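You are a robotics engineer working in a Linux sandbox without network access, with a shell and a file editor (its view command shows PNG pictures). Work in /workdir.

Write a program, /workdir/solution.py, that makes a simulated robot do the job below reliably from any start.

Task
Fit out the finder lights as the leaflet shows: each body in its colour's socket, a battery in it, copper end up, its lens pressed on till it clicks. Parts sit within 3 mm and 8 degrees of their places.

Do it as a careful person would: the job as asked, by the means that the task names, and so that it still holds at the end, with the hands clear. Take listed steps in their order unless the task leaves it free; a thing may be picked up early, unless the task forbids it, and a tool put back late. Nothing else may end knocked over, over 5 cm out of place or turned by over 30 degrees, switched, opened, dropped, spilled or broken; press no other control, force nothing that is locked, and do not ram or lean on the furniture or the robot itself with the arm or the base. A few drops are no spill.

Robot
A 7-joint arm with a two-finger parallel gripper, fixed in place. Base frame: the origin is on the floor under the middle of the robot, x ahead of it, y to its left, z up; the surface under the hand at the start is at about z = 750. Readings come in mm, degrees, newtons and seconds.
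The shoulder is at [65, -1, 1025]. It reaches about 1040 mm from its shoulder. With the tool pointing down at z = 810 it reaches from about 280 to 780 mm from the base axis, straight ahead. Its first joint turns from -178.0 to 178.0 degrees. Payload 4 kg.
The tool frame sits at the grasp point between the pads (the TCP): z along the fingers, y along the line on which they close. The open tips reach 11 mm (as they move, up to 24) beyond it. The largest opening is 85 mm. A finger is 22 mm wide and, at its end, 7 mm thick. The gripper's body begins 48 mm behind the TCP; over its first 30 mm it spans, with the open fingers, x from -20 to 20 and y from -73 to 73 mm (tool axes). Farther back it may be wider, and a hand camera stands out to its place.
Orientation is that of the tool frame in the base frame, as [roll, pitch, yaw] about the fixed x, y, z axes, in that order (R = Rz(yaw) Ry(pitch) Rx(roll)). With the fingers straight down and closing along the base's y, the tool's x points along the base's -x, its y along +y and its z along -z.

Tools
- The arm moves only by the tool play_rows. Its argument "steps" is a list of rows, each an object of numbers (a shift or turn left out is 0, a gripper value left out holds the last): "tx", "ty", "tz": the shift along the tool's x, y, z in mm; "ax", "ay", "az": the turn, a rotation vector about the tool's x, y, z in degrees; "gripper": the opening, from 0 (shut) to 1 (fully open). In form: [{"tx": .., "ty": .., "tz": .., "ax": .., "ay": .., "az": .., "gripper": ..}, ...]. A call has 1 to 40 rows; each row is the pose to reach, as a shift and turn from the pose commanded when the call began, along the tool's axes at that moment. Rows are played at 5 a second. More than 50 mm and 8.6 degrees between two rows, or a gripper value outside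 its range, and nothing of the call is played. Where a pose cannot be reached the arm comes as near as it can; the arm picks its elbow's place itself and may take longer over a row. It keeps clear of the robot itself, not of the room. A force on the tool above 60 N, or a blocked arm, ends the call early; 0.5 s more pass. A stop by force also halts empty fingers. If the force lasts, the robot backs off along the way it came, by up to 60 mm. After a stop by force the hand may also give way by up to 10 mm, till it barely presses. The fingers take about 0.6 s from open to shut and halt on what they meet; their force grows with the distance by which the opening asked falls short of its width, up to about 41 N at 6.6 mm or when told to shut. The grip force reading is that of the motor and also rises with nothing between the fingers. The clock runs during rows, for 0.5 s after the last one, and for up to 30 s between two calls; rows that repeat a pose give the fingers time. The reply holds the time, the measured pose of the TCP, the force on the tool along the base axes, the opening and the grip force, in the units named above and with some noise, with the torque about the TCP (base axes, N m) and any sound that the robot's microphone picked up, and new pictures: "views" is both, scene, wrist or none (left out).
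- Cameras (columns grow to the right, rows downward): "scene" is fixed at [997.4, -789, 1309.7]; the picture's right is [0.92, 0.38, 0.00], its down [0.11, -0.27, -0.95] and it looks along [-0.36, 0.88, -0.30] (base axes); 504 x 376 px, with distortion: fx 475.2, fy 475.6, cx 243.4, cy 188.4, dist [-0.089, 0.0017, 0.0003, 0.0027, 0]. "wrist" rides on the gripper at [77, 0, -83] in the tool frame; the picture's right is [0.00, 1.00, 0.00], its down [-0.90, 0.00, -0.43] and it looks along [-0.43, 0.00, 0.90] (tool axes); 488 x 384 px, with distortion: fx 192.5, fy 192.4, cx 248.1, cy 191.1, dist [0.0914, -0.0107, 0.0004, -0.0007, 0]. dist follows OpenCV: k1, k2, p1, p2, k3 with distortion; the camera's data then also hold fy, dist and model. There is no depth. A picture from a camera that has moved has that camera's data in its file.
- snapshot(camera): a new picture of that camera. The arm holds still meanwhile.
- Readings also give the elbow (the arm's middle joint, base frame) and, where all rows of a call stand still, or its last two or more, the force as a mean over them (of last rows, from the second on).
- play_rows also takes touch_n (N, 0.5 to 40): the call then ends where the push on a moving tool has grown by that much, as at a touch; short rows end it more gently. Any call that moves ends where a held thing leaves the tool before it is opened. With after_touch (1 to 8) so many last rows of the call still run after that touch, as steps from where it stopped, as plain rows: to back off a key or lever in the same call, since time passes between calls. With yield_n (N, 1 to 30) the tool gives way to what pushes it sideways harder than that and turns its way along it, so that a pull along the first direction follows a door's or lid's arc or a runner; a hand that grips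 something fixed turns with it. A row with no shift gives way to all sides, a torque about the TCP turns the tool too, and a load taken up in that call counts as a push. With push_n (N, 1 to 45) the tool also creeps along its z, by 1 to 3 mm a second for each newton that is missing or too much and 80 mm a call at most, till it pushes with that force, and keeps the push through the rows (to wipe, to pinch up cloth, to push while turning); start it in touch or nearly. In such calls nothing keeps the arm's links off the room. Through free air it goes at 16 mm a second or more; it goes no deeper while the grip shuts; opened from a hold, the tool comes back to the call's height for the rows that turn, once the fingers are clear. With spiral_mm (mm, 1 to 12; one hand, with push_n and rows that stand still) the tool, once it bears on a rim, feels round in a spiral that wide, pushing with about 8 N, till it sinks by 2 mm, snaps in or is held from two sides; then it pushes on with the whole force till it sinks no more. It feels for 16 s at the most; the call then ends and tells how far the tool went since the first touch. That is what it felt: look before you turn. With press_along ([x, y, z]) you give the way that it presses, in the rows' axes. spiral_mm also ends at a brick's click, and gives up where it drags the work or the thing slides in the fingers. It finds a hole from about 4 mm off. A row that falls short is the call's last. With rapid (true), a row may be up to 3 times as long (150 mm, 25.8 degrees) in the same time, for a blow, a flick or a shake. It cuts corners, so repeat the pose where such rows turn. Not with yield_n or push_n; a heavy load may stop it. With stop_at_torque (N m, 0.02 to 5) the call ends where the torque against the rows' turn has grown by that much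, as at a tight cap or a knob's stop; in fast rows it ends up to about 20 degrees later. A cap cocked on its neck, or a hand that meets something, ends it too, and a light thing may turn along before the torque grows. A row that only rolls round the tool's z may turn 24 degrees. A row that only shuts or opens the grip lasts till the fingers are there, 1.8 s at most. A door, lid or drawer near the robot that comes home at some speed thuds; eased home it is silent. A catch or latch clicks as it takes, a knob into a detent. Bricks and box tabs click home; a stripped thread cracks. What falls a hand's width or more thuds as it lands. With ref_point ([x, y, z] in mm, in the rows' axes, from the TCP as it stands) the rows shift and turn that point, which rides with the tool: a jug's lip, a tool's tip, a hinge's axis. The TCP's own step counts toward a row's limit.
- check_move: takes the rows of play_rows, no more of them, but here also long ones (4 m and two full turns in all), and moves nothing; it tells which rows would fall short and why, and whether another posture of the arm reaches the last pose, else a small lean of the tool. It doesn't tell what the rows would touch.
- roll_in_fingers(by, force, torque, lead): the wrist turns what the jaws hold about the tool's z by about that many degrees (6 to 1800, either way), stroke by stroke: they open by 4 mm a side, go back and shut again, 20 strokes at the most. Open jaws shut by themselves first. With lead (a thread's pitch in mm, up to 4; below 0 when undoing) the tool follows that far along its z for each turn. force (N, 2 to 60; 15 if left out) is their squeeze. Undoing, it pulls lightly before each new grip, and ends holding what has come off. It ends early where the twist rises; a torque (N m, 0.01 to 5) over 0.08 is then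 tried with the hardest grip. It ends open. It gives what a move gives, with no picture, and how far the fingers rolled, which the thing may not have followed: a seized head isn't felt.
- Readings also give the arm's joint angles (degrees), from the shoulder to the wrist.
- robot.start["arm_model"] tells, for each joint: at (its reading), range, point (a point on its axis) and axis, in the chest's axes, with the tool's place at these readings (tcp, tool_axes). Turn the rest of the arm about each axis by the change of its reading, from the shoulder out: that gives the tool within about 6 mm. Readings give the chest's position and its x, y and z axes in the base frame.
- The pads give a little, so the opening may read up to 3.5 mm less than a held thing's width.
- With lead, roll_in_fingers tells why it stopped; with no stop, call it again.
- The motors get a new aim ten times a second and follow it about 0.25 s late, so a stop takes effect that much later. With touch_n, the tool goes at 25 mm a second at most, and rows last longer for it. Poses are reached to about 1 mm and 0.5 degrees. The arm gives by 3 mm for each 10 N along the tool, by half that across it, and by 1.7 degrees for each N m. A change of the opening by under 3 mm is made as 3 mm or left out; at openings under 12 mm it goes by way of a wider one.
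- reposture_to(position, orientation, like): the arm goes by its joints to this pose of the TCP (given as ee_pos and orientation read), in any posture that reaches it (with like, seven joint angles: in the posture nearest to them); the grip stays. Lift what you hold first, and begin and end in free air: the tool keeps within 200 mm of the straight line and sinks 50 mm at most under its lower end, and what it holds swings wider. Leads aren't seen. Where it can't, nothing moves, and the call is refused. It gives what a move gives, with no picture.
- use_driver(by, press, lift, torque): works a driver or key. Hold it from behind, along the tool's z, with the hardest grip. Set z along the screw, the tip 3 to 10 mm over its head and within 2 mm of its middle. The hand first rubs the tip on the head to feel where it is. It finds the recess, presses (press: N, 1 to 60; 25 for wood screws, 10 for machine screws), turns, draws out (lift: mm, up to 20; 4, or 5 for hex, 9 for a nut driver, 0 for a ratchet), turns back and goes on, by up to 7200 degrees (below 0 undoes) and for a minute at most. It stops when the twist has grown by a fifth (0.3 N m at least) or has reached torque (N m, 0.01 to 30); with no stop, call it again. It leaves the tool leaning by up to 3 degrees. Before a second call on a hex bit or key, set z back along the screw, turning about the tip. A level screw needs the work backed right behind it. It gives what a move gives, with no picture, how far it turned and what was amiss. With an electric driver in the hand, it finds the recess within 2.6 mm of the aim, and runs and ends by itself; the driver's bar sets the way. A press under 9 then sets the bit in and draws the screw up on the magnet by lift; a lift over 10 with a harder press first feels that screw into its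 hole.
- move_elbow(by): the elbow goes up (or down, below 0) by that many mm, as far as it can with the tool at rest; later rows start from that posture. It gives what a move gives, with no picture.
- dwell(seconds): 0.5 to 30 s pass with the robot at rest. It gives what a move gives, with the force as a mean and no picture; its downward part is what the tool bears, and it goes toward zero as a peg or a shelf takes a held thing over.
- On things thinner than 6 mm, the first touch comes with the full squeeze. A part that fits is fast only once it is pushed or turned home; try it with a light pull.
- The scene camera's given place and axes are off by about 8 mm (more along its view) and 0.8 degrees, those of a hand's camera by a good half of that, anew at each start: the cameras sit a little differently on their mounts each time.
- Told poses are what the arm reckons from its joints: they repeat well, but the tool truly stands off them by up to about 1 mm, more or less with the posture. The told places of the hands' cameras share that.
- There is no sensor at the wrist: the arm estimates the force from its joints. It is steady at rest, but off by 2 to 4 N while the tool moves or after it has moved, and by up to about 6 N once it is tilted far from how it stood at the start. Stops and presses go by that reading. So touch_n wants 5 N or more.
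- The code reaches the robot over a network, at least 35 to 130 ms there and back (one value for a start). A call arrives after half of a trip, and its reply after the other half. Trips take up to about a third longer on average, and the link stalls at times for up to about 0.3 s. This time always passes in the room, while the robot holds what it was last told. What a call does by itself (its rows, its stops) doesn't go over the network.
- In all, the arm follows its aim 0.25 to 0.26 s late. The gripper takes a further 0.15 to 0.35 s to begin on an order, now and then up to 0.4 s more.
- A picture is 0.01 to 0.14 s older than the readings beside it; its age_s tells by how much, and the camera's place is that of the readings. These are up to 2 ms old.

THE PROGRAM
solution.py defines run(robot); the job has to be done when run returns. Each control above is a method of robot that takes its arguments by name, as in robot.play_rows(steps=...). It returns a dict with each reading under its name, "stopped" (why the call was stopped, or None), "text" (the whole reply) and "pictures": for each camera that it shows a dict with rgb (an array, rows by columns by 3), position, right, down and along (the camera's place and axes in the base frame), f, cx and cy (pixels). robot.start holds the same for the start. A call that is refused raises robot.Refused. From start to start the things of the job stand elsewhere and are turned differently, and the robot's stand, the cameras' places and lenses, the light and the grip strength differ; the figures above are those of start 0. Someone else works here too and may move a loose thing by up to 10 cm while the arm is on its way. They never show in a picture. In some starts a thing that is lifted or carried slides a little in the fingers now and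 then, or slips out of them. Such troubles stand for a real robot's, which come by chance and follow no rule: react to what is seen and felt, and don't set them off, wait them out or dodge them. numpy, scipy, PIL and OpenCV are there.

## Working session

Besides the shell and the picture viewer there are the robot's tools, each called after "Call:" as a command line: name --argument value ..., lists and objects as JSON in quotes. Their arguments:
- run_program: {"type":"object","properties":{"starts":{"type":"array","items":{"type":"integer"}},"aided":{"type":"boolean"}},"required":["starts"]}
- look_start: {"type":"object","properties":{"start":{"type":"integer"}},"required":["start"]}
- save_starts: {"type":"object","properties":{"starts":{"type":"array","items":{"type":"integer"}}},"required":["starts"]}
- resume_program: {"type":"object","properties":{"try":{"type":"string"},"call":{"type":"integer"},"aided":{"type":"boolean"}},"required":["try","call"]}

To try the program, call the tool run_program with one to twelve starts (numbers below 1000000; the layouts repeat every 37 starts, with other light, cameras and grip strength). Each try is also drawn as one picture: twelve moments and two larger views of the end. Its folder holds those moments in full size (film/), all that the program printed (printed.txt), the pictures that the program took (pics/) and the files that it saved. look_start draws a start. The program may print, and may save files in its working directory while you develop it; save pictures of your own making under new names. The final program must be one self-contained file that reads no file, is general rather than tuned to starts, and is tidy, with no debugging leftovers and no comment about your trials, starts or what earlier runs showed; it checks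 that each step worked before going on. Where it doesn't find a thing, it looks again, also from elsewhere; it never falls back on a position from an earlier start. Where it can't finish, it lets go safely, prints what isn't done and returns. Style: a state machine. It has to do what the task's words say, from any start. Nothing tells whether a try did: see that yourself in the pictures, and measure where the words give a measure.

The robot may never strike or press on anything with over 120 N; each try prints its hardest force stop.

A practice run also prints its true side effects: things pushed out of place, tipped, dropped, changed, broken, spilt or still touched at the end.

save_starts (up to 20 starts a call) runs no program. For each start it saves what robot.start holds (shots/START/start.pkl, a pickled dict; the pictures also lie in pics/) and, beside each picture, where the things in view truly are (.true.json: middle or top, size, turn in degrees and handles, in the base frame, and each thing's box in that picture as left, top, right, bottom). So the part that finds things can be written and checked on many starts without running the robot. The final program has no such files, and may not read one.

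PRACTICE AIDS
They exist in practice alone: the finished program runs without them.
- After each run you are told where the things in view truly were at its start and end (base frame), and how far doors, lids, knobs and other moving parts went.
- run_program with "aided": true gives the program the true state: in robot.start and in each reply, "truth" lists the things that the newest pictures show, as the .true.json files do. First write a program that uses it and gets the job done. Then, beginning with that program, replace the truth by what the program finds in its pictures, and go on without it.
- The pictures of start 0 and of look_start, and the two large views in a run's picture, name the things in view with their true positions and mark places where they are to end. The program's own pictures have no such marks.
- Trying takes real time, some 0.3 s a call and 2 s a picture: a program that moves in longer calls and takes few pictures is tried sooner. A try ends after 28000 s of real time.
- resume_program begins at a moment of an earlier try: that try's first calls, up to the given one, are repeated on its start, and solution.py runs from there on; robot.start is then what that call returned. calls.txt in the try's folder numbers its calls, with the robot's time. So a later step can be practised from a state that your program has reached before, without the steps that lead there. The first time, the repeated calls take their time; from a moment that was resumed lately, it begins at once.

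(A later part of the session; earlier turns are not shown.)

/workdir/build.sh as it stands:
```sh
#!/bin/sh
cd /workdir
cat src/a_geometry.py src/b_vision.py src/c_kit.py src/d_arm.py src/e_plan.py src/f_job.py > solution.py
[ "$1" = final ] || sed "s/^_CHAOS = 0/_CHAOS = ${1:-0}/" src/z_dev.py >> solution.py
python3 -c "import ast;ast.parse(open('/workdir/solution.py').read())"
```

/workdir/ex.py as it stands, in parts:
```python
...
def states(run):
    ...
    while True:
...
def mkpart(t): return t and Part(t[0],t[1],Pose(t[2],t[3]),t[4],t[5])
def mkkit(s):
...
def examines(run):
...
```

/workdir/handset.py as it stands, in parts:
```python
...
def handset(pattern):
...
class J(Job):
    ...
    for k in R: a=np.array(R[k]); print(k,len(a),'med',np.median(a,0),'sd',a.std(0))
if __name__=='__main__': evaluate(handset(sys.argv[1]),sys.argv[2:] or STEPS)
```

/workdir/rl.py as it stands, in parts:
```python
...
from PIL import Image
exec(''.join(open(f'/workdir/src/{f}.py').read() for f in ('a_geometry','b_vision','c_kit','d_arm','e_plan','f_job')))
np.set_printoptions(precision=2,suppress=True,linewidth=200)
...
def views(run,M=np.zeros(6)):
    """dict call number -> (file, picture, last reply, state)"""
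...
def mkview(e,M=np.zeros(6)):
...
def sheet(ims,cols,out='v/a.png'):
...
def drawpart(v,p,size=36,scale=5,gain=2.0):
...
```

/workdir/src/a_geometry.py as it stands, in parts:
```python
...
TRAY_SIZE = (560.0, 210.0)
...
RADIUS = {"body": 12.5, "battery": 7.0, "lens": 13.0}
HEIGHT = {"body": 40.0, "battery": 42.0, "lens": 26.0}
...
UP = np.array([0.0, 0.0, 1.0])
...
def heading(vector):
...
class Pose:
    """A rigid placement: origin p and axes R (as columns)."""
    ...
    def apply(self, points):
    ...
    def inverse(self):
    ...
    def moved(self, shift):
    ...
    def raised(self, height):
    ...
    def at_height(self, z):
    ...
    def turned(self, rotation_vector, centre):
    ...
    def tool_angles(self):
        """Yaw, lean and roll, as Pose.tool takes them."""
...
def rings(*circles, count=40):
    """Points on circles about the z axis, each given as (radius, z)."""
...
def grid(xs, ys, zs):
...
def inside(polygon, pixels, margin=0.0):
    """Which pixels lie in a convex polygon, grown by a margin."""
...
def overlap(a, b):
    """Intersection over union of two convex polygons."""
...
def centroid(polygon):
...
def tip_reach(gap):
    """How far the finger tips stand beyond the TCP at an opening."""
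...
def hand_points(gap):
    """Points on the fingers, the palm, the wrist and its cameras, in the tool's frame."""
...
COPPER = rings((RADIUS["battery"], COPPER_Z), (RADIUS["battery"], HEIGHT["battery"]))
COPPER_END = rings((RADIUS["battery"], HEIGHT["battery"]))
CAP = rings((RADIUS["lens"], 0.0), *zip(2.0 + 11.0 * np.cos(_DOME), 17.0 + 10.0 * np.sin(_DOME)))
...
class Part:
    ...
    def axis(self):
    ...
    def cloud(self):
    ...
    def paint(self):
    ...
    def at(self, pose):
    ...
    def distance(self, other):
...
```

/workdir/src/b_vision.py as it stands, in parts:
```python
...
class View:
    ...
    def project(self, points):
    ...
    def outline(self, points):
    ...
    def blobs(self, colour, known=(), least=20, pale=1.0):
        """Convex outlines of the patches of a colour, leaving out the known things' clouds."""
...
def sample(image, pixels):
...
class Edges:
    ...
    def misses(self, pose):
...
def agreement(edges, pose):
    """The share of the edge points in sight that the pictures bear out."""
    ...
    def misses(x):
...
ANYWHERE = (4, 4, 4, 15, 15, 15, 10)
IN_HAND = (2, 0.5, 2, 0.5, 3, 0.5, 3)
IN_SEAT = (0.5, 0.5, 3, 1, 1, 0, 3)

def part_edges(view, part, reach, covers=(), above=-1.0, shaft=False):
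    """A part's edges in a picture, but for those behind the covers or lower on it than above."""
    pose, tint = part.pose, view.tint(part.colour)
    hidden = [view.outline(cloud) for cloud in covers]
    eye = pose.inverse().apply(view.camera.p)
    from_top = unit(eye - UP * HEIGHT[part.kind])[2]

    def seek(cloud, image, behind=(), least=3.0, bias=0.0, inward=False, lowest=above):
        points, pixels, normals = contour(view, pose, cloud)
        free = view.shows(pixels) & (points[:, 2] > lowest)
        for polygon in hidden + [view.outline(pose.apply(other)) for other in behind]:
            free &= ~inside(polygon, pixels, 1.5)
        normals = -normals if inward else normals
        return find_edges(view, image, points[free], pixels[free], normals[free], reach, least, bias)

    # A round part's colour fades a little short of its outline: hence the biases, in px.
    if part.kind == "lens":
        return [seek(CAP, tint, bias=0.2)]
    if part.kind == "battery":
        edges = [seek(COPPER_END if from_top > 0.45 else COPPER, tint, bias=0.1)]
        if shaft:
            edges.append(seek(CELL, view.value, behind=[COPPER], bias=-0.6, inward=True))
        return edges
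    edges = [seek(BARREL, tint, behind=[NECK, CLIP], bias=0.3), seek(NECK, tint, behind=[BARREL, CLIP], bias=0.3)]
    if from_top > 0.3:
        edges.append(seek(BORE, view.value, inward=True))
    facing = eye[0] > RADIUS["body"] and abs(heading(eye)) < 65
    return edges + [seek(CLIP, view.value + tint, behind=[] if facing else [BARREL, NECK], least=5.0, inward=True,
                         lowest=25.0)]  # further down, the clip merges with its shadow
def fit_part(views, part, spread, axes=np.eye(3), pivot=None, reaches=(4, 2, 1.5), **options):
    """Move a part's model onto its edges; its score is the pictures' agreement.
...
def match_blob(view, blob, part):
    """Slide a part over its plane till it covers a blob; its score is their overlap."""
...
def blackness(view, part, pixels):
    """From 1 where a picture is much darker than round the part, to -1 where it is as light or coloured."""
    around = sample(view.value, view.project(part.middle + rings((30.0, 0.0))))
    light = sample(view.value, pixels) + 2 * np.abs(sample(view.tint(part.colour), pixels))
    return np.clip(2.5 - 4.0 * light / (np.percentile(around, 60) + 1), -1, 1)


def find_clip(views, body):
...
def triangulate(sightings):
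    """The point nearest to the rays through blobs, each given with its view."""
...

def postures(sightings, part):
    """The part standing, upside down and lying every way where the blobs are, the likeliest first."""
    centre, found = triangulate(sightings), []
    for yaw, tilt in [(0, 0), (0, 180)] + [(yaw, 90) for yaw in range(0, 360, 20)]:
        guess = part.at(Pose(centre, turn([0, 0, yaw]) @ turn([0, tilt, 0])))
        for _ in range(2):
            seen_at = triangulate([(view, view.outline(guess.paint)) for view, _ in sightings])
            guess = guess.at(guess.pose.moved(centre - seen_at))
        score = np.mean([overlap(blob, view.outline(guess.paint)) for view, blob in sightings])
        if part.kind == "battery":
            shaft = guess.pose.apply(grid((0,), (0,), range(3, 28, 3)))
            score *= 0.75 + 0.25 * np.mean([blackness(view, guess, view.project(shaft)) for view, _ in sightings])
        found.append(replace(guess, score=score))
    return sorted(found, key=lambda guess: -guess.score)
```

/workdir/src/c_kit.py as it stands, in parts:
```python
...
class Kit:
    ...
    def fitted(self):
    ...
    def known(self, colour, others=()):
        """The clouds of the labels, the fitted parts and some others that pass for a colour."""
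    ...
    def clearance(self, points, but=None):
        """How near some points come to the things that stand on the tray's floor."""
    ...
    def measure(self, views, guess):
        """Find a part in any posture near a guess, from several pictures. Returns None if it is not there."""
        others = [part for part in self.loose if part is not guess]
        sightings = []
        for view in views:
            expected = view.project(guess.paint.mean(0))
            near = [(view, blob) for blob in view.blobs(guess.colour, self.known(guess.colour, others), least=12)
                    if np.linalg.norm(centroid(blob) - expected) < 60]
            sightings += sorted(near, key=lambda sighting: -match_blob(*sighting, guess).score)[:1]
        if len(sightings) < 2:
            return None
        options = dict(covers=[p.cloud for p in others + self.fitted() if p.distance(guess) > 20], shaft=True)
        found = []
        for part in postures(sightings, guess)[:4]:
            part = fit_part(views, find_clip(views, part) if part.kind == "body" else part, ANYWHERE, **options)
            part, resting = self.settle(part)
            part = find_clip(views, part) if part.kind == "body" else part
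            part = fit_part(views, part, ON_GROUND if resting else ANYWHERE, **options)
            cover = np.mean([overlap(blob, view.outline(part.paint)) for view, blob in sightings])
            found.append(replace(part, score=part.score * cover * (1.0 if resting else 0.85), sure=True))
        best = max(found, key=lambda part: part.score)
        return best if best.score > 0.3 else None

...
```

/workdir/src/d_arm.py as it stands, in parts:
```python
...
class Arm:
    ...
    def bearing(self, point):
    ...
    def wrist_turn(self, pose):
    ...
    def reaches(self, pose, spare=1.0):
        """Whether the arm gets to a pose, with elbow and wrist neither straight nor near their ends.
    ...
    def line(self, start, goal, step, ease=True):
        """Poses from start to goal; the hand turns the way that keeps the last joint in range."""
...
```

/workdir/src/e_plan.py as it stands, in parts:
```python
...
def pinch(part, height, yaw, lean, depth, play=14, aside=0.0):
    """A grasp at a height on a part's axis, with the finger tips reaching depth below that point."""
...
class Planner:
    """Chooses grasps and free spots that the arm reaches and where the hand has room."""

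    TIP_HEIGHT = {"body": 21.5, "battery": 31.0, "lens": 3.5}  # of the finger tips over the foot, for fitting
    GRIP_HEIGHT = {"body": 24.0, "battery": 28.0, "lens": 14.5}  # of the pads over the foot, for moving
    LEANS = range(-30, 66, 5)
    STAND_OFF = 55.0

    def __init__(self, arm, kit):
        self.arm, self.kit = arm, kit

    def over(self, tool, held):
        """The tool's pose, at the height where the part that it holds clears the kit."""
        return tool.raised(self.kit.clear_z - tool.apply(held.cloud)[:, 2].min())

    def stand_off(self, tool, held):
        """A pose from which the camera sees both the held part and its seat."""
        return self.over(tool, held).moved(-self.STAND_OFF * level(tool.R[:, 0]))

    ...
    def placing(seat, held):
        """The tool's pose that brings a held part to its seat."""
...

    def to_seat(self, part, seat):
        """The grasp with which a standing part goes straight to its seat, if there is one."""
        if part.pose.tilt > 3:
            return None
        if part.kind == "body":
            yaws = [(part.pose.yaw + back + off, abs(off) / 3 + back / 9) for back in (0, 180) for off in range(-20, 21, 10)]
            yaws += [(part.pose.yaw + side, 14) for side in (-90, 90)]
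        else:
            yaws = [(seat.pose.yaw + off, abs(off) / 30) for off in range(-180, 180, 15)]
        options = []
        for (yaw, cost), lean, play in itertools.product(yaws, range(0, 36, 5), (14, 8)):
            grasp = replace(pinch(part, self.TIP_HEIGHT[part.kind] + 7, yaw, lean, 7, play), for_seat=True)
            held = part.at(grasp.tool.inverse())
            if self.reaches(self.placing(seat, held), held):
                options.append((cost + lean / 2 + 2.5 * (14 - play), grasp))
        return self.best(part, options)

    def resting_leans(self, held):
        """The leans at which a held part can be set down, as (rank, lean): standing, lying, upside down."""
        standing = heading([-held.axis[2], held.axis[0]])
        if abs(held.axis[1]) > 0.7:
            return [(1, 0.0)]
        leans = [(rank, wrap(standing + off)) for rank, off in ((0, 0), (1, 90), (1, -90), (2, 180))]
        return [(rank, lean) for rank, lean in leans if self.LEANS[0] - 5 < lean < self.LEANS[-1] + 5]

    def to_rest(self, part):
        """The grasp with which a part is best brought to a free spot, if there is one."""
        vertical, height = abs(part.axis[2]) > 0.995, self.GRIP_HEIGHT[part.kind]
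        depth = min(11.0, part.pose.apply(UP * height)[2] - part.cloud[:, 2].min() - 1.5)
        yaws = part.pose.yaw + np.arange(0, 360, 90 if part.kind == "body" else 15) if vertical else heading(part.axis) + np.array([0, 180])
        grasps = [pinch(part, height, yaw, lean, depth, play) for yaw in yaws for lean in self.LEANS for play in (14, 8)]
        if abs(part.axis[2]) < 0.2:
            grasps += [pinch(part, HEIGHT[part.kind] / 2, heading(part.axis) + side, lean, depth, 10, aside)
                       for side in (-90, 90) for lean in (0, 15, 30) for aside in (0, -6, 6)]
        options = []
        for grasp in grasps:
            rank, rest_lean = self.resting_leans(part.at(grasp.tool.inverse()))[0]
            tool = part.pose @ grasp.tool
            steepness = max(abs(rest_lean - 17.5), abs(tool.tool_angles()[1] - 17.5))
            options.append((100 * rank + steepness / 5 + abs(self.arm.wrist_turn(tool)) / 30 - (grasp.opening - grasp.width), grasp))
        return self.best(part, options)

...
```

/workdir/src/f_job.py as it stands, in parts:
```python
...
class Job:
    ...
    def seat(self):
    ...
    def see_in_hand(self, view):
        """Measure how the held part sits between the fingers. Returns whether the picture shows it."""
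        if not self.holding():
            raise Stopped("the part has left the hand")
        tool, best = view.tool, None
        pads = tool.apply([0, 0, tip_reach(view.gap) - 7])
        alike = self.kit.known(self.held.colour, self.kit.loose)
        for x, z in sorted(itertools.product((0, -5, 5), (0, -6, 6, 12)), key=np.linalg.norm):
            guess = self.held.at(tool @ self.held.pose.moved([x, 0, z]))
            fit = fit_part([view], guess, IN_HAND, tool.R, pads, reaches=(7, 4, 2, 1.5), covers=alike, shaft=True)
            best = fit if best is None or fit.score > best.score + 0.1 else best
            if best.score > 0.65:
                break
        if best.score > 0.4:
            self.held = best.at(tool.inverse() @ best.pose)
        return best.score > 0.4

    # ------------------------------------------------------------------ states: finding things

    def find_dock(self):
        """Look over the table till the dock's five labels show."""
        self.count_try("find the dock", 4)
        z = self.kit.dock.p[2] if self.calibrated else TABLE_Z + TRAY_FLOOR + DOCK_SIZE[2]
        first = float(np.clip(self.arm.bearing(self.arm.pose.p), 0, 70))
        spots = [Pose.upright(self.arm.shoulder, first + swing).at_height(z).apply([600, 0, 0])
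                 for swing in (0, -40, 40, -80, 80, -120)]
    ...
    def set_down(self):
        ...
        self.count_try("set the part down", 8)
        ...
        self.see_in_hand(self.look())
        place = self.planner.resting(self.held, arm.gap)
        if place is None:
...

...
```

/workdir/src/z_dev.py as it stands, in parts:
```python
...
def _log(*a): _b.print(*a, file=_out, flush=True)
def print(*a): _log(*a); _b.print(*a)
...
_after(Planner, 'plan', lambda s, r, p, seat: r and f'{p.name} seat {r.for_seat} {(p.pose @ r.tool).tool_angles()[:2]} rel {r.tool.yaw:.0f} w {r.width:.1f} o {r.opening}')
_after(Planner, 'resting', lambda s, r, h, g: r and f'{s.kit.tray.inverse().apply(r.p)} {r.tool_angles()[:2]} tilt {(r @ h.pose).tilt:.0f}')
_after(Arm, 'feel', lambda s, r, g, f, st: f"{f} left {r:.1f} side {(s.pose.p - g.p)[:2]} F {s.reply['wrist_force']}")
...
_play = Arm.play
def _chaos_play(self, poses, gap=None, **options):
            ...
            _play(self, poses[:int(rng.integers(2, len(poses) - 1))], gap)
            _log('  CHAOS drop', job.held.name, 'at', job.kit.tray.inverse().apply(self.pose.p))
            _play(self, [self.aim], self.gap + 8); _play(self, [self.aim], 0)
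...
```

View /workdir/v/a.png

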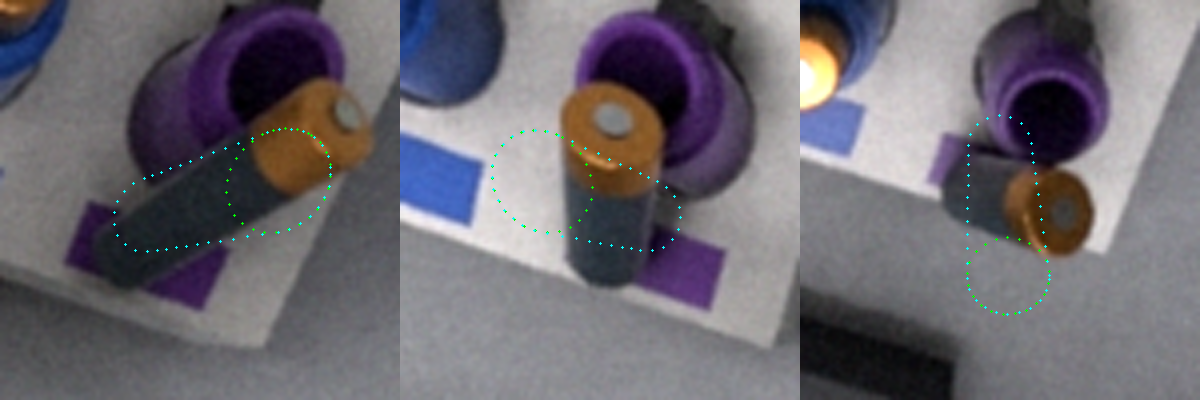

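```bash
cd /workdir && cat > sub.py <<'EOF'
def sub(f,a,b):
    f='/workdir/src/'+f+'.py'; s=open(f).read(); assert s.count(a)==1,(f,a,s.count(a)); open(f,'w').write(s.replace(a,b))
def between(f,a,b,new):
    f='/workdir/src/'+f+'.py'; s=open(f).read(); i=s.index(a); j=s.index(b,i) if b else len(s); open(f,'w').write(s[:i]+new+s[j:])
EOF
python3 - <<'EOF'
from sub import *
sub('b_vision','IN_HAND = (2, 0.5, 2, 0.5, 3, 0.5, 3)','''IN_HAND = {"body": (1, 0.5, 2, 0.5, 3, 0.5, 3), "lens": (1, 0.5, 2, 0.5, 3, 0.5, 0),
           "battery": (0.25, 0.3, 1, 0.3, 2, 0.3, 0)}  # it is too thin to tell its distance by its size''')
sub('b_vision','''def part_edges(view, part, reach, covers=(), above=-1.0, shaft=False):
    """A part's edges in a picture, but for those behind the covers or lower on it than above."""
    pose, tint = part.pose, view.tint(part.colour)
    hidden = [view.outline(cloud) for cloud in covers]
    eye = pose.inverse().apply(view.camera.p)
''','''def part_edges(view, part, reach, covers=(), others=(), above=-1.0, shaft=False):
    """A part's edges in a picture, but for those on the covers, behind other parts or lower on it than above."""
    pose, tint = part.pose, view.tint(part.colour)
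    eye = pose.inverse().apply(view.camera.p)
    nearer = [other.cloud for other in others
              if np.linalg.norm(other.middle - view.camera.p) < np.linalg.norm(part.middle - view.camera.p)]
    hidden = [view.outline(cloud) for cloud in [*covers, *nearer]]
''')
sub('b_vision','''    """The part standing, upside down and lying every way where the blobs are, the likeliest first."""
    centre, found = triangulate(sightings), []
    for yaw, tilt in [(0, 0), (0, 180)] + [(yaw, 90) for yaw in range(0, 360, 20)]:''','''    """The part standing, upside down, leaning and lying every way where the blobs are, the likeliest first."""
    centre, found = triangulate(sightings), []
    for yaw, tilt in [(0, 0), (0, 180), *itertools.product(range(0, 360, 20), (30, 60, 90, 120, 150))]:''')
sub('c_kit','''        options = dict(covers=[p.cloud for p in others + self.fitted() if p.distance(guess) > 20], shaft=True)
        found = []
        for part in postures(sightings, guess)[:4]:
''','''        likely, found = postures(sightings, guess), []
        options = dict(others=[p for p in others + self.fitted() if 10 < p.distance(likely[0]) < 120], shaft=True)
        square = [part for part in likely if round(part.pose.tilt) % 90 == 0]
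        for part in square[:3] + [part for part in likely[:2] if part not in square]:
''')
between('e_plan','    def to_seat(self','    def resting_leans','''    def seat_grasps(self, part, seat):
        """The grasps with which a standing part goes straight to its seat, each with a cost."""
        if part.pose.tilt > 3:
            return []
        if part.kind == "body":
            yaws = [(part.pose.yaw + back + off, abs(off) / 3 + back / 9)
                    for back in (0, 180) for off in range(-20, 21, 10)]
            yaws += [(part.pose.yaw + side, 14) for side in (-90, 90)]
        else:
            yaws = [(seat.pose.yaw + off, abs(off) / 30) for off in range(-180, 180, 15)]
        options = []
        for (yaw, cost), lean, play in itertools.product(yaws, range(0, 36, 5), (14, 8)):
            grasp = replace(pinch(part, self.TIP_HEIGHT[part.kind] + 7, yaw, lean, 7, play), for_seat=True)
            held = part.at(grasp.tool.inverse())
            if self.reaches(self.placing(seat, held), held):
                options.append((cost + lean / 2 + 2.5 * (14 - play), grasp))
        return options

''')
between('e_plan','    def to_rest(self',None,'''    def rest_grasps(self, part, worst_rank=2):
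        """The grasps with which a part can be brought to a free spot, each with a cost."""
        if abs(part.axis[2]) > 0.995:
            yaws = part.pose.yaw + np.arange(0, 360, 90 if part.kind == "body" else 15)
        else:
            yaws = heading(part.axis) + np.array([0, 180])
        grasps = []
        for shallow, height in enumerate((self.GRIP_HEIGHT[part.kind], HEIGHT[part.kind] - 8)):
            over_ground = part.pose.apply(UP * height)[2] - part.cloud[:, 2].min()
            depth = min(5.0 if shallow else 11.0, over_ground - 1.5)
            grasps += [(20 * shallow + 14 - play, pinch(part, height, yaw, lean, depth, play))
                       for yaw in yaws for lean in self.LEANS for play in (14, 8)]
        if abs(part.axis[2]) < 0.2:  # a lying part can also be taken by its ends
            middle, depth = HEIGHT[part.kind] / 2, RADIUS[part.kind] - 1.5
            grasps += [(4, pinch(part, middle, heading(part.axis) + side, lean, depth, 10, aside))
                       for side in (-90, 90) for lean in (0, 15, 30) for aside in (0, -6, 6)]
        options = []
        for cost, grasp in grasps:
            rank, rest_lean = self.resting_leans(part.at(grasp.tool.inverse()))[0]
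            tool = part.pose @ grasp.tool
            steepness = max(abs(rest_lean - 17.5), abs(tool.tool_angles()[1] - 17.5))
            if rank <= worst_rank:
                options.append((cost + 100 * rank + steepness / 5 + abs(self.arm.wrist_turn(tool)) / 30, grasp))
        return options

    def plan(self, part, seat):
        return self.best(part, self.seat_grasps(part, seat)) or self.best(part, self.rest_grasps(part))

    def resting(self, held, gap, seat):
        """The tool's pose that sets a held part down on a free spot of the tray, if there is one.

        It is chosen so that the next grasp brings the part nearer to standing, or to its seat.
        """
        kit, here, half = self.kit, self.arm.pose.p, np.array(TRAY_SIZE) / 2 - 30
        spots = kit.tray.apply(grid(np.linspace(-half[0], half[0], 31), np.linspace(-half[1], half[1], 10), (0,)))
        room = [kit.clearance(spot + rings((6.0, 10.0), count=8)) + 6 for spot in spots]
        choices = [(np.linalg.norm(spot - here) / 20 + abs(swing) / 6 + 2 * max(40 - free, 0), spot, swing)
                   for spot, free in zip(spots, room) if free > 24 for swing in range(-135, 136, 27)]
        choices.sort(key=lambda choice: choice[0])
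        hand, makeshift = np.vstack([held.cloud, hand_points(round(gap) + 10)]), None
        for rank, lean in self.resting_leans(held):
            posture = held.at(Pose.tool((0, 0, 0), 0, lean) @ held.pose)
            onward = self.rest_grasps(posture, rank - 1) if rank else self.seat_grasps(posture, seat)
            for _, spot, swing in choices:
                tool = Pose.tool((0, 0, 0), self.arm.bearing(spot) + swing, lean)
                tool = tool.moved(spot - tool.apply(held.middle))
                tool = tool.raised(kit.floor - tool.apply(held.cloud)[:, 2].min())
                if (self.reaches(tool, held) and self.arm.reaches(tool.at_height(kit.clear_z + 55))
                        and kit.clearance(tool.apply(hand)) > 6):
                    if not onward or self.best(held.at(tool @ held.pose), onward):
                        return tool
                    makeshift = makeshift or tool
        return makeshift


''')
sub('e_plan','STAND_OFF = 55.0','STAND_OFF = {"body": 55.0, "battery": 30.0, "lens": 50.0}  # these give each a plain background')
sub('e_plan','-self.STAND_OFF *','-self.STAND_OFF[held.kind] *')
sub('f_job','self.planner.resting(self.held, arm.gap)','self.planner.resting(self.held, arm.gap, self.seat)')
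between('f_job','        tool, best = view.tool, None','    # ------------------------------------------------------------------ states: finding','''        tool, held, best, best_merit = view.tool, self.held, None, -np.inf
        pads = UP * (tip_reach(view.gap) - 7)
        alike = self.kit.known(held.colour, self.kit.loose)
        slips = grid((0, -3, 3), (0, -9, 9, -18, 18), (0, -5, 5))  # mm along x, degrees about y, mm along z
        for size, (x, tilt, z) in sorted((np.linalg.norm(slip / [3, 9, 5]), tuple(slip)) for slip in slips):
            if best_merit > 0.8 - 0.15 * size:
                break
            guess = held.at(tool @ held.pose.turned([0, tilt, 0], pads).moved([x, 0, z]))
            fit = fit_part([view], guess, IN_HAND[held.kind], tool.R, tool.apply(pads), (5, 3, 2, 1.5),
                           covers=alike, shaft=True)
            if fit.score - 0.06 * size > best_merit:
                best, best_merit = fit, fit.score - 0.06 * size
        if best.score > 0.45:
            self.held = best.at(tool.inverse() @ best.pose)
        return best.score > 0.45

''')
sub('z_dev','lambda s, r, h, g: r and','lambda s, r, h, g, seat: r and')
EOF
cat > t9.py <<'EOF'
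exec(open('handset.py').read().replace("__name__=='__main__'","0"))
run='runs/012_start5'; V=views(run); S=states(run); j=J(); ims=[]
for s,nx in zip(S,S[1:]):
    if s[1]=='align' and 228<s[0]<244:
        n=[n for n in V if s[0]<=n<nx[0]][0]; v=mkview(V[n],s[2]); j.kit=mkkit(s)
        if not ims: j.held=mkpart(s[8])
        t=time.time(); ok=j.see_in_hand(v); p=j.held.at(v.tool@j.held.pose)
        print(n,ok,p.middle,round(p.pose.tilt,1),round(p.score,2),[(t['centre'],t['tilt']) for t in V[n][4] if t['name']=='battery' and t['centre'][2]>820],round(time.time()-t,1)); ims.append(drawpart(v,p,50,3,1.6))
for run,i in (('runs/012_start5',8),('runs/012_start5',9),('runs/012_start5',6),('runs/012_start17',7)):
    vs,k,g,es=examines(run)[i]; t=time.time(); p=k.measure(vs,g); print(p and (p.name,p.middle,p.pose.tilt,p.score),time.time()-t)
    if p and i==8: ims+=[drawpart(v,p,50,3,1.6) for v in vs]
sheet(ims,4)
EOF
python3 t9.py; python3 handset.py 'runs/01[12]_*'
```

```text
231 True [497.81 152.08 849.44] 3.1 0.5 [([496.0, 153.0, 852.0], 1)] 4.4
235 True [503.02 153.26 852.01] 3.0 0.59 [([501.0, 154.0, 855.0], 2)] 0.6
239 True [490.45 154.33 844.44] 10.8 0.65 [([494.0, 155.0, 851.0], 14)] 2.0
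243 True [480.98 155.01 839.01] 12.7 0.61 [([484.0, 155.0, 846.0], 19)] 0.6
None 5.148628234863281
None 3.1475300788879395
('battery', array([489.62, 138.52, 759.51]), 88.60742351085611, np.float64(0.5122933859510979)) 2.44252872467041
('purple lens', array([571.1 , 425.47, 764.2 ]), 90.00107703471537, np.float64(0.8422372461104095)) 0.5175955295562744
runs/011_start19 261 green lens lean 0 True [ 0.27  0.33 -2.31] [ 0.01  0.7  -0.  ] 1.0
runs/011_start21 200 yellow lens lean 0 True [-0.52  1.45 -2.27] [ 0.04  0.36 -0.  ] 0.86
runs/012_start12 70 green body lean 5 True [-1.15  0.08 -2.53] [ 0.   -1.29  0.19] 0.79
runs/012_start12 180 battery lean 0 True [-1.84  0.08  2.39] [-0.01  1.55 -0.  ] 0.81
runs/012_start12 192 battery lean 0 True [-1.69 -0.25  3.23] [ 0.02  1.67 -0.  ] 0.81
runs/012_start17 229 battery lean 0 True [-1.46  0.1   2.62] [-0.08  2.02 -0.  ] 0.71
runs/012_start5 152 battery lean 0 True [-1.57  0.25  3.59] [-0.02  2.03  0.  ] 0.73
runs/012_start5 164 battery lean 0 True [-2.21  0.3   3.13] [-0.05  1.22  0.  ] 0.62
runs/012_start5 231 battery lean 0 True [ 2.03  0.27 -0.57] [-0.01  3.07  0.  ] 0.5
body 46 med [-0.05 -0.02 -0.22  0.03 -0.73  0.13  0.85] sd [0.56 0.7  0.77 0.23 0.36 0.52 0.07]
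battery 48 med [ 0.15  0.08  0.18 -0.02  0.46 -0.    0.75] sd [0.79 0.3  1.01 0.11 0.72 0.   0.07]
lens 43 med [ 0.39  0.16 -0.56  0.01  0.57 -0.    0.94] sd [0.39 0.63 0.62 0.03 0.47 0.   0.06]
```

View /workdir/v/a.png

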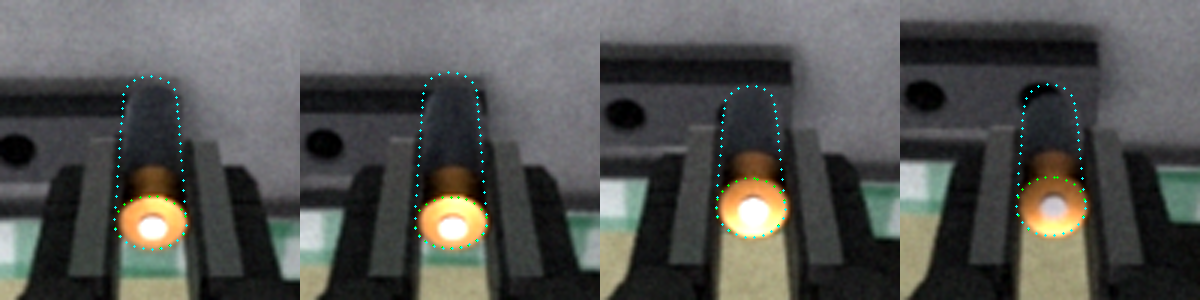

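```bash
cd /workdir && cat > t9.py <<'EOF'
exec(open('handset.py').read().replace("__name__=='__main__'","0"))
R={}
for run,n,e,s in handset('runs/01[12]_*'):
    h=mkpart(s[8])
    if h.kind!='battery': continue
    v=mkview(e,s[2]); p=fit_part([v],h.at(v.tool@h.pose),(0.01,1,1,0.01,1,0.01,0),v.tool.R,shaft=True)
    E=part_edges(v,p,2,shaft=True); R.setdefault(run,[]).append([np.median(e.misses(p.pose)) for e in E]+[agreement([e],p.pose) for e in E])
for k in R: print(k,np.mean(R[k],0))
vs,k,g,es=examines('runs/012_start5')[8]
others=[p for p in k.loose if p is not g]; si=[]
for v in vs:
    ex=v.project(g.paint.mean(0))
    near=[(v,b) for b in v.blobs(g.colour,k.known(g.colour,others),least=12) if np.linalg.norm(centroid(b)-ex)<60]
    si+=sorted(near,key=lambda s:-match_blob(*s,g).score)[:1]
ims=[]
for p in postures(si,g)[:3]:
    q=fit_part(vs,p,ANYWHERE,shaft=True,others=k.fitted()); q=fit_part(vs,q,ANYWHERE,shaft=True,others=k.fitted())
    print(p.middle,p.pose.tilt,p.score,'->',q.middle,q.pose.tilt,q.score,[overlap(b,v.outline(q.paint)) for v,b in si])
    if not ims: ims=[drawpart(v,q,50,4,1.5) for v in vs]
sheet(ims,3)
EOF
python3 t9.py
```

```text
runs/011_start1 [ 1.02 -0.04  0.5   0.93]
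runs/011_start10 [ 0.63 -0.04  0.64  0.93]
runs/011_start19 [0.74 0.05 0.6  0.98]
runs/011_start21 [0.98 0.03 0.52 0.82]
runs/011_start35 [0.84 0.16 0.61 0.91]
runs/011_start9 [0.82 0.04 0.59 0.99]
runs/012_start12 [ 0.8  -0.22  0.6   0.7 ]
runs/012_start17 [ 0.59 -0.3   0.69  0.79]
runs/012_start5 [ 0.36 -0.18  0.9   0.51]
[551.94 150.35 802.85] 30.000000000198483 0.6221635577380068 -> [553.45 148.03 800.49] 32.4306998869693 0.4236111111111111 [0.5762809869980086, 0.781668701626523, 0.5867641698171557]
[551.45 153.14 802.86] 30.000000000198483 0.6207168562232653 -> [554.06 152.06 804.26] 40.406259218704264 0.42201834862385323 [0.5501245159986135, 0.8093938019480148, 0.8139149591011664]
[551.46 147.55 802.83] 30.000000000198483 0.5741250725565292 -> [553.49 148.01 800.48] 32.413560580307255 0.3894736842105263 [0.5760938867448613, 0.7768278936779277, 0.581437152772236]
```

View /workdir/v/a.png

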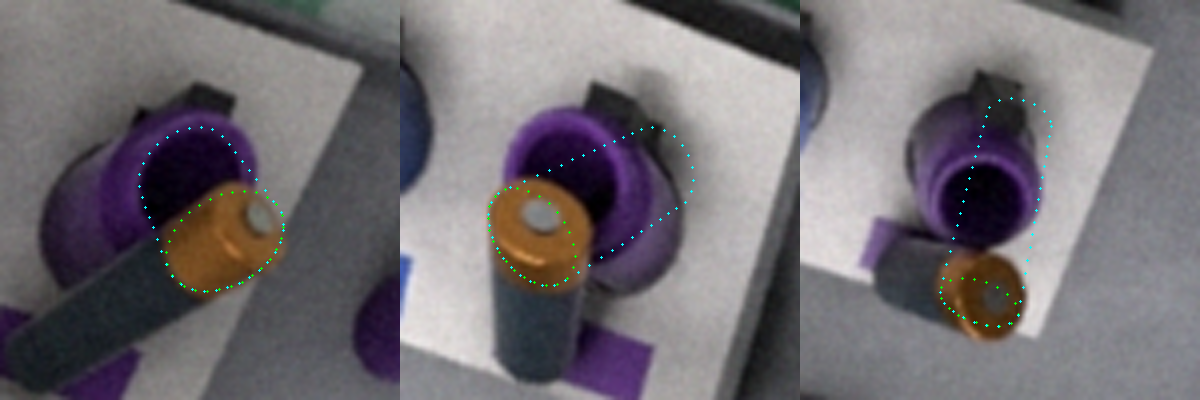

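```bash
cd /workdir && python3 - <<'EOF'
from sub import *
sub('a_geometry','COPPER_END = rings((RADIUS["battery"], HEIGHT["battery"]))','COPPER_END = rings((RADIUS["battery"] - 0.35, HEIGHT["battery"]))  # its edge is rounded')
sub('b_vision','def postures(sightings, part):','def postures(sightings, part, others):')
sub('b_vision','''            shaft = guess.pose.apply(grid((0,), (0,), range(3, 28, 3)))
            score *= 0.75 + 0.25 * np.mean([blackness(view, guess, view.project(shaft)) for view, _ in sightings])
''','''            score *= 0.7 + 0.3 * np.mean([dark_shaft(view, guess, others) for view, _ in sightings])
''')
sub('b_vision','''def postures(''','''def dark_shaft(view, battery, others):
    """How black a picture is along a battery, where no other part can account for that."""
    pixels = view.project(battery.pose.apply(grid((0,), (0,), range(3, 28, 3))))
    dark = blackness(view, battery, pixels)
    for other in others:
        dark[inside(view.outline(other.cloud), pixels)] = 0
    return dark.mean()


def postures(''')
sub('c_kit','''        likely, found = postures(sightings, guess), []
        options = dict(others=[p for p in others + self.fitted() if 10 < p.distance(likely[0]) < 120], shaft=True)
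''','''        around = [part for part in others + self.fitted() if 10 < part.distance(guess) < 100]
        likely, found, options = postures(sightings, guess, around), [], dict(others=around, shaft=True)
''')
sub('b_vision','"battery": (0.25, 0.3, 1, 0.3, 2, 0.3, 0)}','"battery": (0.3, 0.5, 1, 0.5, 2, 0.5, 0)}')
between('f_job','        slips = grid(','            if best_merit >','''        for tilt, z in sorted(itertools.product((0, -9, 9, -18, 18), (0, -5, 5)), key=np.linalg.norm):
            size = np.hypot(tilt, z) / 8
''')
sub('f_job','.moved([x, 0, z]))','.moved(z * UP))')
EOF
cat > t9.py <<'EOF'
exec(open('handset.py').read().replace("__name__=='__main__'","0"))
run='runs/012_start5'; V=views(run); S=states(run); j=J(); ims=[]
for s,nx in zip(S,S[1:]):
    if s[1]=='align' and 228<s[0]<244:
        n=[n for n in V if s[0]<=n<nx[0]][0]; v=mkview(V[n],s[2]); j.kit=mkkit(s)
        if s[0]==230: j.held=mkpart(s[8])
        t=time.time(); ok=j.see_in_hand(v); p=j.held.at(v.tool@j.held.pose)
        print(n,ok,p.middle,round(p.pose.tilt,1),round(p.score,2),[(t['centre'],t['tilt']) for t in V[n][4] if t['name']=='battery' and t['centre'][2]>820],round(time.time()-t,1))
E=examines('runs/012_start5')
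for i in (6,8,9,10,12,15):
    vs,k,g,es=E[i]; t=time.time(); p=k.measure(vs,g); print(p and (p.name,p.middle,round(p.pose.tilt),round(heading(p.axis)),round(p.score,2)),round(time.time()-t))
EOF
python3 t9.py > o1.txt & python3 handset.py 'runs/01[12]_*' battery; wait; cat o1.txt
```

```text
battery 48 med [ 0.22  0.1   0.03 -0.09  0.39 -0.    0.9 ] sd [0.27 0.48 0.52 0.2  0.34 0.   0.1 ]
231 True [497.21 151.34 850.19] 0.6 0.62 [([496.0, 153.0, 852.0], 1)] 1.0
235 True [502.21 151.96 853.72] 2.9 0.6 [([501.0, 154.0, 855.0], 2)] 1.2
239 True [494.37 153.26 848.89] 13.3 0.57 [([494.0, 155.0, 851.0], 14)] 1.2
243 True [483.37 154.09 844.07] 21.6 0.68 [([484.0, 155.0, 846.0], 19)] 0.6
('battery', array([489.61, 138.54, 759.79]), 87, -88, np.float64(0.51)) 6
None 4
('battery', array([535.03, 148.35, 801.69]), 29, 9, np.float64(0.3)) 3
None 3
None 3
None 5
```

```bash
cd /workdir && python3 - <<'EOF'
from sub import *
sub('b_vision','''        edges = [seek(COPPER_END if from_top > 0.45 else COPPER, tint, bias=0.1)]
''','''        shining = from_top > 0.45 and pose.tilt < 15  # the end mirrors the light, and outshines the band
        edges = [seek(COPPER_END if shining else COPPER, tint, bias=0.1)]
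''')
EOF
cat > t9.py <<'EOF'
exec(open('ex.py').read())
E=examines('runs/012_start5')
for i in (6,8,9,10,12,15):
    vs,k,g,es=E[i]; t=time.time(); p=k.measure(vs,g); print(p and (p.name,p.middle,round(p.pose.tilt),round(heading(p.axis)),round(p.score,2)),round(time.time()-t))
vs,k,g,es=E[8]
others=[p for p in k.loose if p is not g]; si=[]
for v in vs:
    ex=v.project(g.paint.mean(0))
    near=[(v,b) for b in v.blobs(g.colour,k.known(g.colour,others),least=12) if np.linalg.norm(centroid(b)-ex)<60]
    si+=sorted(near,key=lambda s:-match_blob(*s,g).score)[:1]
ims=[]
for p in postures(si,g,k.fitted())[:6]:
    q=fit_part(vs,p,ANYWHERE,shaft=True,others=k.fitted()); q=fit_part(vs,q,ANYWHERE,shaft=True,others=k.fitted())
    print(p.middle,round(p.pose.tilt),round(heading(p.axis)),round(p.score,2),np.array([dark_shaft(v,p,k.fitted()) for v in vs]),'->',q.middle,round(q.pose.tilt),round(heading(q.axis)),round(q.score,2))
    if not ims: ims=[drawpart(v,q,50,4,1.5) for v in vs]
sheet(ims,3)
EOF
python3 t9.py
```

```text
('battery', array([489.62, 138.41, 759.35]), 90, -88, np.float64(0.61)) 3
None 4
('battery', array([535.04, 148.51, 802.15]), 29, 10, np.float64(0.35)) 5
None 4
('battery', array([534.95, 148.26, 802.08]), 31, 12, np.float64(0.36)) 5
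('battery', array([552.04, 148.42, 801.67]), 32, 170, np.float64(0.3)) 5
[547.85 157.47 802.96] 30 -120 0.52 [0. 0. 0.] -> [550.16 154.45 802.39] 30 -148 0.45
[550.03 155.61 802.9 ] 30 -140 0.52 [0. 0. 0.] -> [550.19 154.46 802.41] 30 -148 0.45
[551.45 153.14 802.86] 30 -160 0.51 [0. 0. 0.] -> [553.85 151.92 804.11] 41 -172 0.47
[535.89 153.17 802.78] 30 -20 0.51 [ 0.28 -0.15 -0.3 ] -> [534.37 153.9  802.9 ] 35 -25 0.74
[537.31 155.63 802.82] 30 -40 0.51 [ 0.16 -0.39  0.07] -> [534.37 153.89 802.9 ] 35 -25 0.73
[551.94 150.35 802.85] 30 180 0.51 [0. 0. 0.] -> [551.96 148.79 802.85] 33 169 0.48
```

```bash
cd /workdir && python3 - <<'EOF'
from sub import *
sub('b_vision','''    """From 1 where a picture is much darker than round the part, to -1 where it is as light or coloured."""''','''    """From 1 where a picture is much darker than round the part, to -1 where it is as light or a body's colour."""''')
sub('b_vision','''    light = sample(view.value, pixels) + 2 * np.abs(sample(view.tint(part.colour), pixels))
''','''    light = sample(view.value, pixels)
    if part.kind == "body":
        light += 2 * np.abs(sample(view.tint(part.colour), pixels))
''')
sub('c_kit','''        square = [part for part in likely if round(part.pose.tilt) % 90 == 0]
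        for part in square[:3] + [part for part in likely[:2] if part not in square]:
''','''        square = [part for part in likely if round(part.pose.tilt) % 90 == 0][:3]
        for part in square + [part for part in likely if part not in square][:8]:
            if len(found) >= len(square) and max(fit.score for fit in found) > 0.55:
                break
''')
EOF
python3 t9.py | head -8; ./build.sh 3
```

```text
('battery', array([489.64, 138.41, 759.36]), 90, -88, np.float64(0.61)) 2
('battery', array([534.36, 153.89, 802.9 ]), 35, -25, np.float64(0.48)) 8
('battery', array([534.46, 153.81, 802.87]), 35, -25, np.float64(0.49)) 5
('battery', array([534.4 , 153.81, 802.96]), 35, -25, np.float64(0.45)) 5
('battery', array([534.37, 154.04, 802.9 ]), 35, -25, np.float64(0.52)) 6
('battery', array([534.39, 153.75, 803.3 ]), 35, -25, np.float64(0.45)) 7
[535.89 153.17 802.78] 30 -20 0.64 [0.75 0.75 0.07] -> [534.37 153.9  802.9 ] 35 -25 0.74
[535.91 147.56 802.68] 30 20 0.61 [0.54 0.44 0.37] -> [535.48 150.84 800.75] 27 -6 0.53
```

```bash
cd /workdir && python3 - <<'EOF'
from sub import *
sub('z_dev',"""            _log('  CHAOS drop'""","""            a = self.aim.tool_angles(); tilted = Pose.tool(self.aim.p + [0, 0, 15], a[0], float(rng.uniform(-10, 20)), float(rng.choice([-22, 22])))
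            _play(self, self.line(self.aim, tilted, 30), gap)
            _log('  CHAOS drop'""")
EOF
./build.sh 3
```

```text
(no output)
```

Call:
run_program --starts '[17,21,3]' --aided true

```text
start 17: the program ran to its end; ended at 727 s after 465 calls; force stops 0; side effects: fl cell2 on the floor; picture: runs/013_start17/film.png
truly, at the start (base frame, mm): red light body middle [242.0, 680.0, 774.0], turned -10.0 degrees; battery middle [283.0, 549.0, 778.0], turned 45.0 degrees; yellow light body middle [222.0, 612.0, 774.0], turned -95.0 degrees; battery middle [314.0, 518.0, 778.0], turned 45.0 degrees; green light body middle [263.0, 745.0, 774.0], turned 35.0 degrees; battery middle [345.0, 486.0, 778.0], turned 45.0 degrees; blue light body middle [179.0, 656.0, 774.0], turned -65.0 degrees; battery middle [376.0, 455.0, 778.0], turned 45.0 degrees; purple light body middle [309.0, 699.0, 774.0], turned -120.0 degrees; battery middle [407.0, 424.0, 778.0], turned 45.0 degrees; red lens middle [471.0, 361.0, 767.0], turned 45.0 degrees; yellow lens middle [601.0, 406.0, 767.0], turned 45.0 degrees; green lens middle [513.0, 318.0, 767.0], turned 45.0 degrees; blue lens middle [536.0, 383.0, 767.0], turned 45.0 degrees; purple lens middle [559.0, 448.0, 767.0], turned 45.0 degrees
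truly, at the end (base frame, mm): red light body middle [360.0, 638.0, 786.0], turned -44.0 degrees; yellow light body middle [394.0, 604.0, 786.0], turned -44.0 degrees; green light body middle [428.0, 570.0, 786.0], turned -44.0 degrees; blue light body middle [463.0, 536.0, 786.0], turned -43.0 degrees; purple light body middle [496.0, 502.0, 786.0], turned -44.0 degrees; red lens middle [359.0, 636.0, 815.0], turned 45.0 degrees; yellow lens middle [393.0, 602.0, 815.0], turned -65.0 degrees; green lens middle [427.0, 569.0, 815.0], turned 90.0 degrees; blue lens middle [461.0, 534.0, 815.0], turned 45.0 degrees; purple lens middle [562.0, 448.0, 767.0], turned 44.0 degrees; charging dock middle [426.0, 568.0, 769.0], turned -45.0 degrees; kit tray middle [389.0, 531.0, 760.0], turned -45.0 degrees; pen button middle [639.0, 474.0, 755.0], slid to -0.0 (shut 0.0, open 5.0); full paper roll middle [555.0, 743.0, 778.0], turned 105.0 degrees; ballpoint pen middle [673.0, 534.0, 755.0], turned -28.0 degrees; printer feed button middle [661.0, 680.0, 796.0], slid to -0.0 (shut 0.0, open 2.0)
truly, parts that move: pen button slides from 0 (shut) to 5 (open) mm: -0 at the start, -0 to -0 on the way, -0 at the end; printer feed button slides from 0 (shut) to 2 (open) mm: -0 at the start, -0 to -0 on the way, -0 at the end
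Not done: the purple light lacks its battery, lens. too many attempts to find the part
t 727 {'survey': 15, 'examine': 8, 'approach': 7, 'grasp': 6, 'align': 1, 'insert': -2, 'set_down': 7, 'recover': 5}

start 21: the program ran to its end; ended at 745 s after 424 calls; force stops 0; side effects: none; picture: runs/013_start21/film.png
truly, at the start (base frame, mm): red light body middle [502.0, 459.0, 774.0], turned -55.0 degrees; battery middle [438.0, 338.0, 778.0], turned 0.0 degrees; yellow light body middle [440.0, 426.0, 774.0], turned -140.0 degrees; battery middle [438.0, 294.0, 778.0], turned 0.0 degrees; green light body middle [563.0, 490.0, 774.0], turned -10.0 degrees; battery middle [438.0, 250.0, 778.0], turned 0.0 degrees; blue light body middle [440.0, 487.0, 774.0], turned -110.0 degrees; battery middle [438.0, 206.0, 778.0], turned 0.0 degrees; purple light body middle [563.0, 425.0, 774.0], turned -165.0 degrees; battery middle [438.0, 162.0, 778.0], turned 0.0 degrees; red lens middle [438.0, 72.0, 767.0], turned 0.0 degrees; yellow lens middle [562.0, 12.0, 767.0], turned 0.0 degrees; green lens middle [438.0, 12.0, 767.0], turned 0.0 degrees; blue lens middle [500.0, 42.0, 767.0], turned 0.0 degrees; purple lens middle [562.0, 72.0, 767.0], turned 0.0 degrees; ballpoint pen middle [704.0, 52.0, 755.0], turned -73.0 degrees
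truly, at the end (base frame, mm): red light body middle [557.0, 346.0, 786.0], turned -89.0 degrees; yellow light body middle [556.0, 299.0, 786.0], turned -89.0 degrees; green light body middle [556.0, 251.0, 786.0], turned -90.0 degrees; blue light body middle [556.0, 203.0, 786.0], turned -89.0 degrees; purple light body middle [556.0, 154.0, 786.0], turned -90.0 degrees; red lens middle [554.0, 346.0, 815.0], turned 0.0 degrees; yellow lens middle [554.0, 298.0, 815.0], turned -38.0 degrees; green lens middle [554.0, 251.0, 815.0], turned -60.0 degrees; blue lens middle [554.0, 203.0, 815.0], turned 0.0 degrees; purple lens middle [554.0, 154.0, 815.0], turned 0.0 degrees; charging dock middle [553.0, 250.0, 769.0], turned -90.0 degrees; kit tray middle [501.0, 250.0, 760.0], turned -90.0 degrees; pen button middle [637.0, 33.0, 755.0], slid to -0.0 (shut 0.0, open 5.0); full paper roll middle [768.0, 283.0, 778.0], turned 60.0 degrees; ballpoint pen middle [704.0, 52.0, 755.0], turned -73.0 degrees; printer feed button middle [798.0, 163.0, 796.0], slid to -0.0 (shut 0.0, open 2.0)
truly, parts that move: pen button slides from 0 (shut) to 5 (open) mm: -0 at the start, -0 to -0 on the way, -0 at the end; printer feed button slides from 0 (shut) to 2 (open) mm: -0 at the start, -0 to -0 on the way, -0 at the end
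All five lights are fitted out.
t 745 {'survey': 3, 'examine': 8, 'approach': 8, 'grasp': 8, 'align': 3, 'set_down': 5, 'recover': 3}

start 3: the program ran to its end; ended at 691 s after 418 calls; force stops 0; side effects: none; picture: runs/013_start3/film.png
truly, at the start (base frame, mm): red light body middle [172.0, 680.0, 774.0], turned -10.0 degrees; battery middle [212.0, 549.0, 778.0], turned 45.0 degrees; yellow light body middle [151.0, 612.0, 774.0], turned -95.0 degrees; battery middle [243.0, 518.0, 778.0], turned 45.0 degrees; green light body middle [192.0, 745.0, 774.0], turned 35.0 degrees; battery middle [274.0, 486.0, 778.0], turned 45.0 degrees; blue light body middle [108.0, 656.0, 774.0], turned -65.0 degrees; battery middle [305.0, 455.0, 778.0], turned 45.0 degrees; purple light body middle [238.0, 699.0, 774.0], turned -120.0 degrees; battery middle [337.0, 424.0, 778.0], turned 45.0 degrees; red lens middle [400.0, 361.0, 767.0], turned 45.0 degrees; yellow lens middle [530.0, 406.0, 767.0], turned 45.0 degrees; green lens middle [443.0, 318.0, 767.0], turned 45.0 degrees; blue lens middle [465.0, 383.0, 767.0], turned 45.0 degrees; purple lens middle [488.0, 448.0, 767.0], turned 45.0 degrees; kit tray middle [318.0, 530.0, 760.0], turned -45.0 degrees
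truly, at the end (base frame, mm): red light body middle [290.0, 638.0, 786.0], turned -45.0 degrees; yellow light body middle [323.0, 604.0, 786.0], turned -44.0 degrees; green light body middle [357.0, 570.0, 786.0], turned -44.0 degrees; blue light body middle [391.0, 536.0, 786.0], turned -44.0 degrees; purple light body middle [426.0, 503.0, 786.0], turned -45.0 degrees; red lens middle [288.0, 636.0, 815.0], turned 45.0 degrees; yellow lens middle [322.0, 602.0, 815.0], turned -138.0 degrees; green lens middle [356.0, 569.0, 815.0], turned 90.0 degrees; blue lens middle [390.0, 535.0, 815.0], turned 45.0 degrees; purple lens middle [424.0, 501.0, 815.0], turned 45.0 degrees; charging dock middle [355.0, 568.0, 769.0], turned -45.0 degrees; kit tray middle [318.0, 531.0, 760.0], turned -45.0 degrees; pen button middle [568.0, 474.0, 755.0], slid to -0.0 (shut 0.0, open 5.0); full paper roll middle [484.0, 743.0, 778.0], turned 105.0 degrees; ballpoint pen middle [602.0, 534.0, 755.0], turned -28.0 degrees; printer feed button middle [590.0, 680.0, 796.0], slid to -0.0 (shut 0.0, open 2.0)
truly, parts that move: pen button slides from 0 (shut) to 5 (open) mm: -0 at the start, -0 to -0 on the way, -0 at the end; printer feed button slides from 0 (shut) to 2 (open) mm: -0 at the start, -0 to -0 on the way, -0 at the end
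All five lights are fitted out.
t 691 {'survey': 4, 'examine': 9, 'approach': 9, 'grasp': 8, 'align': 3, 'set_down': 5, 'recover': 3}
```

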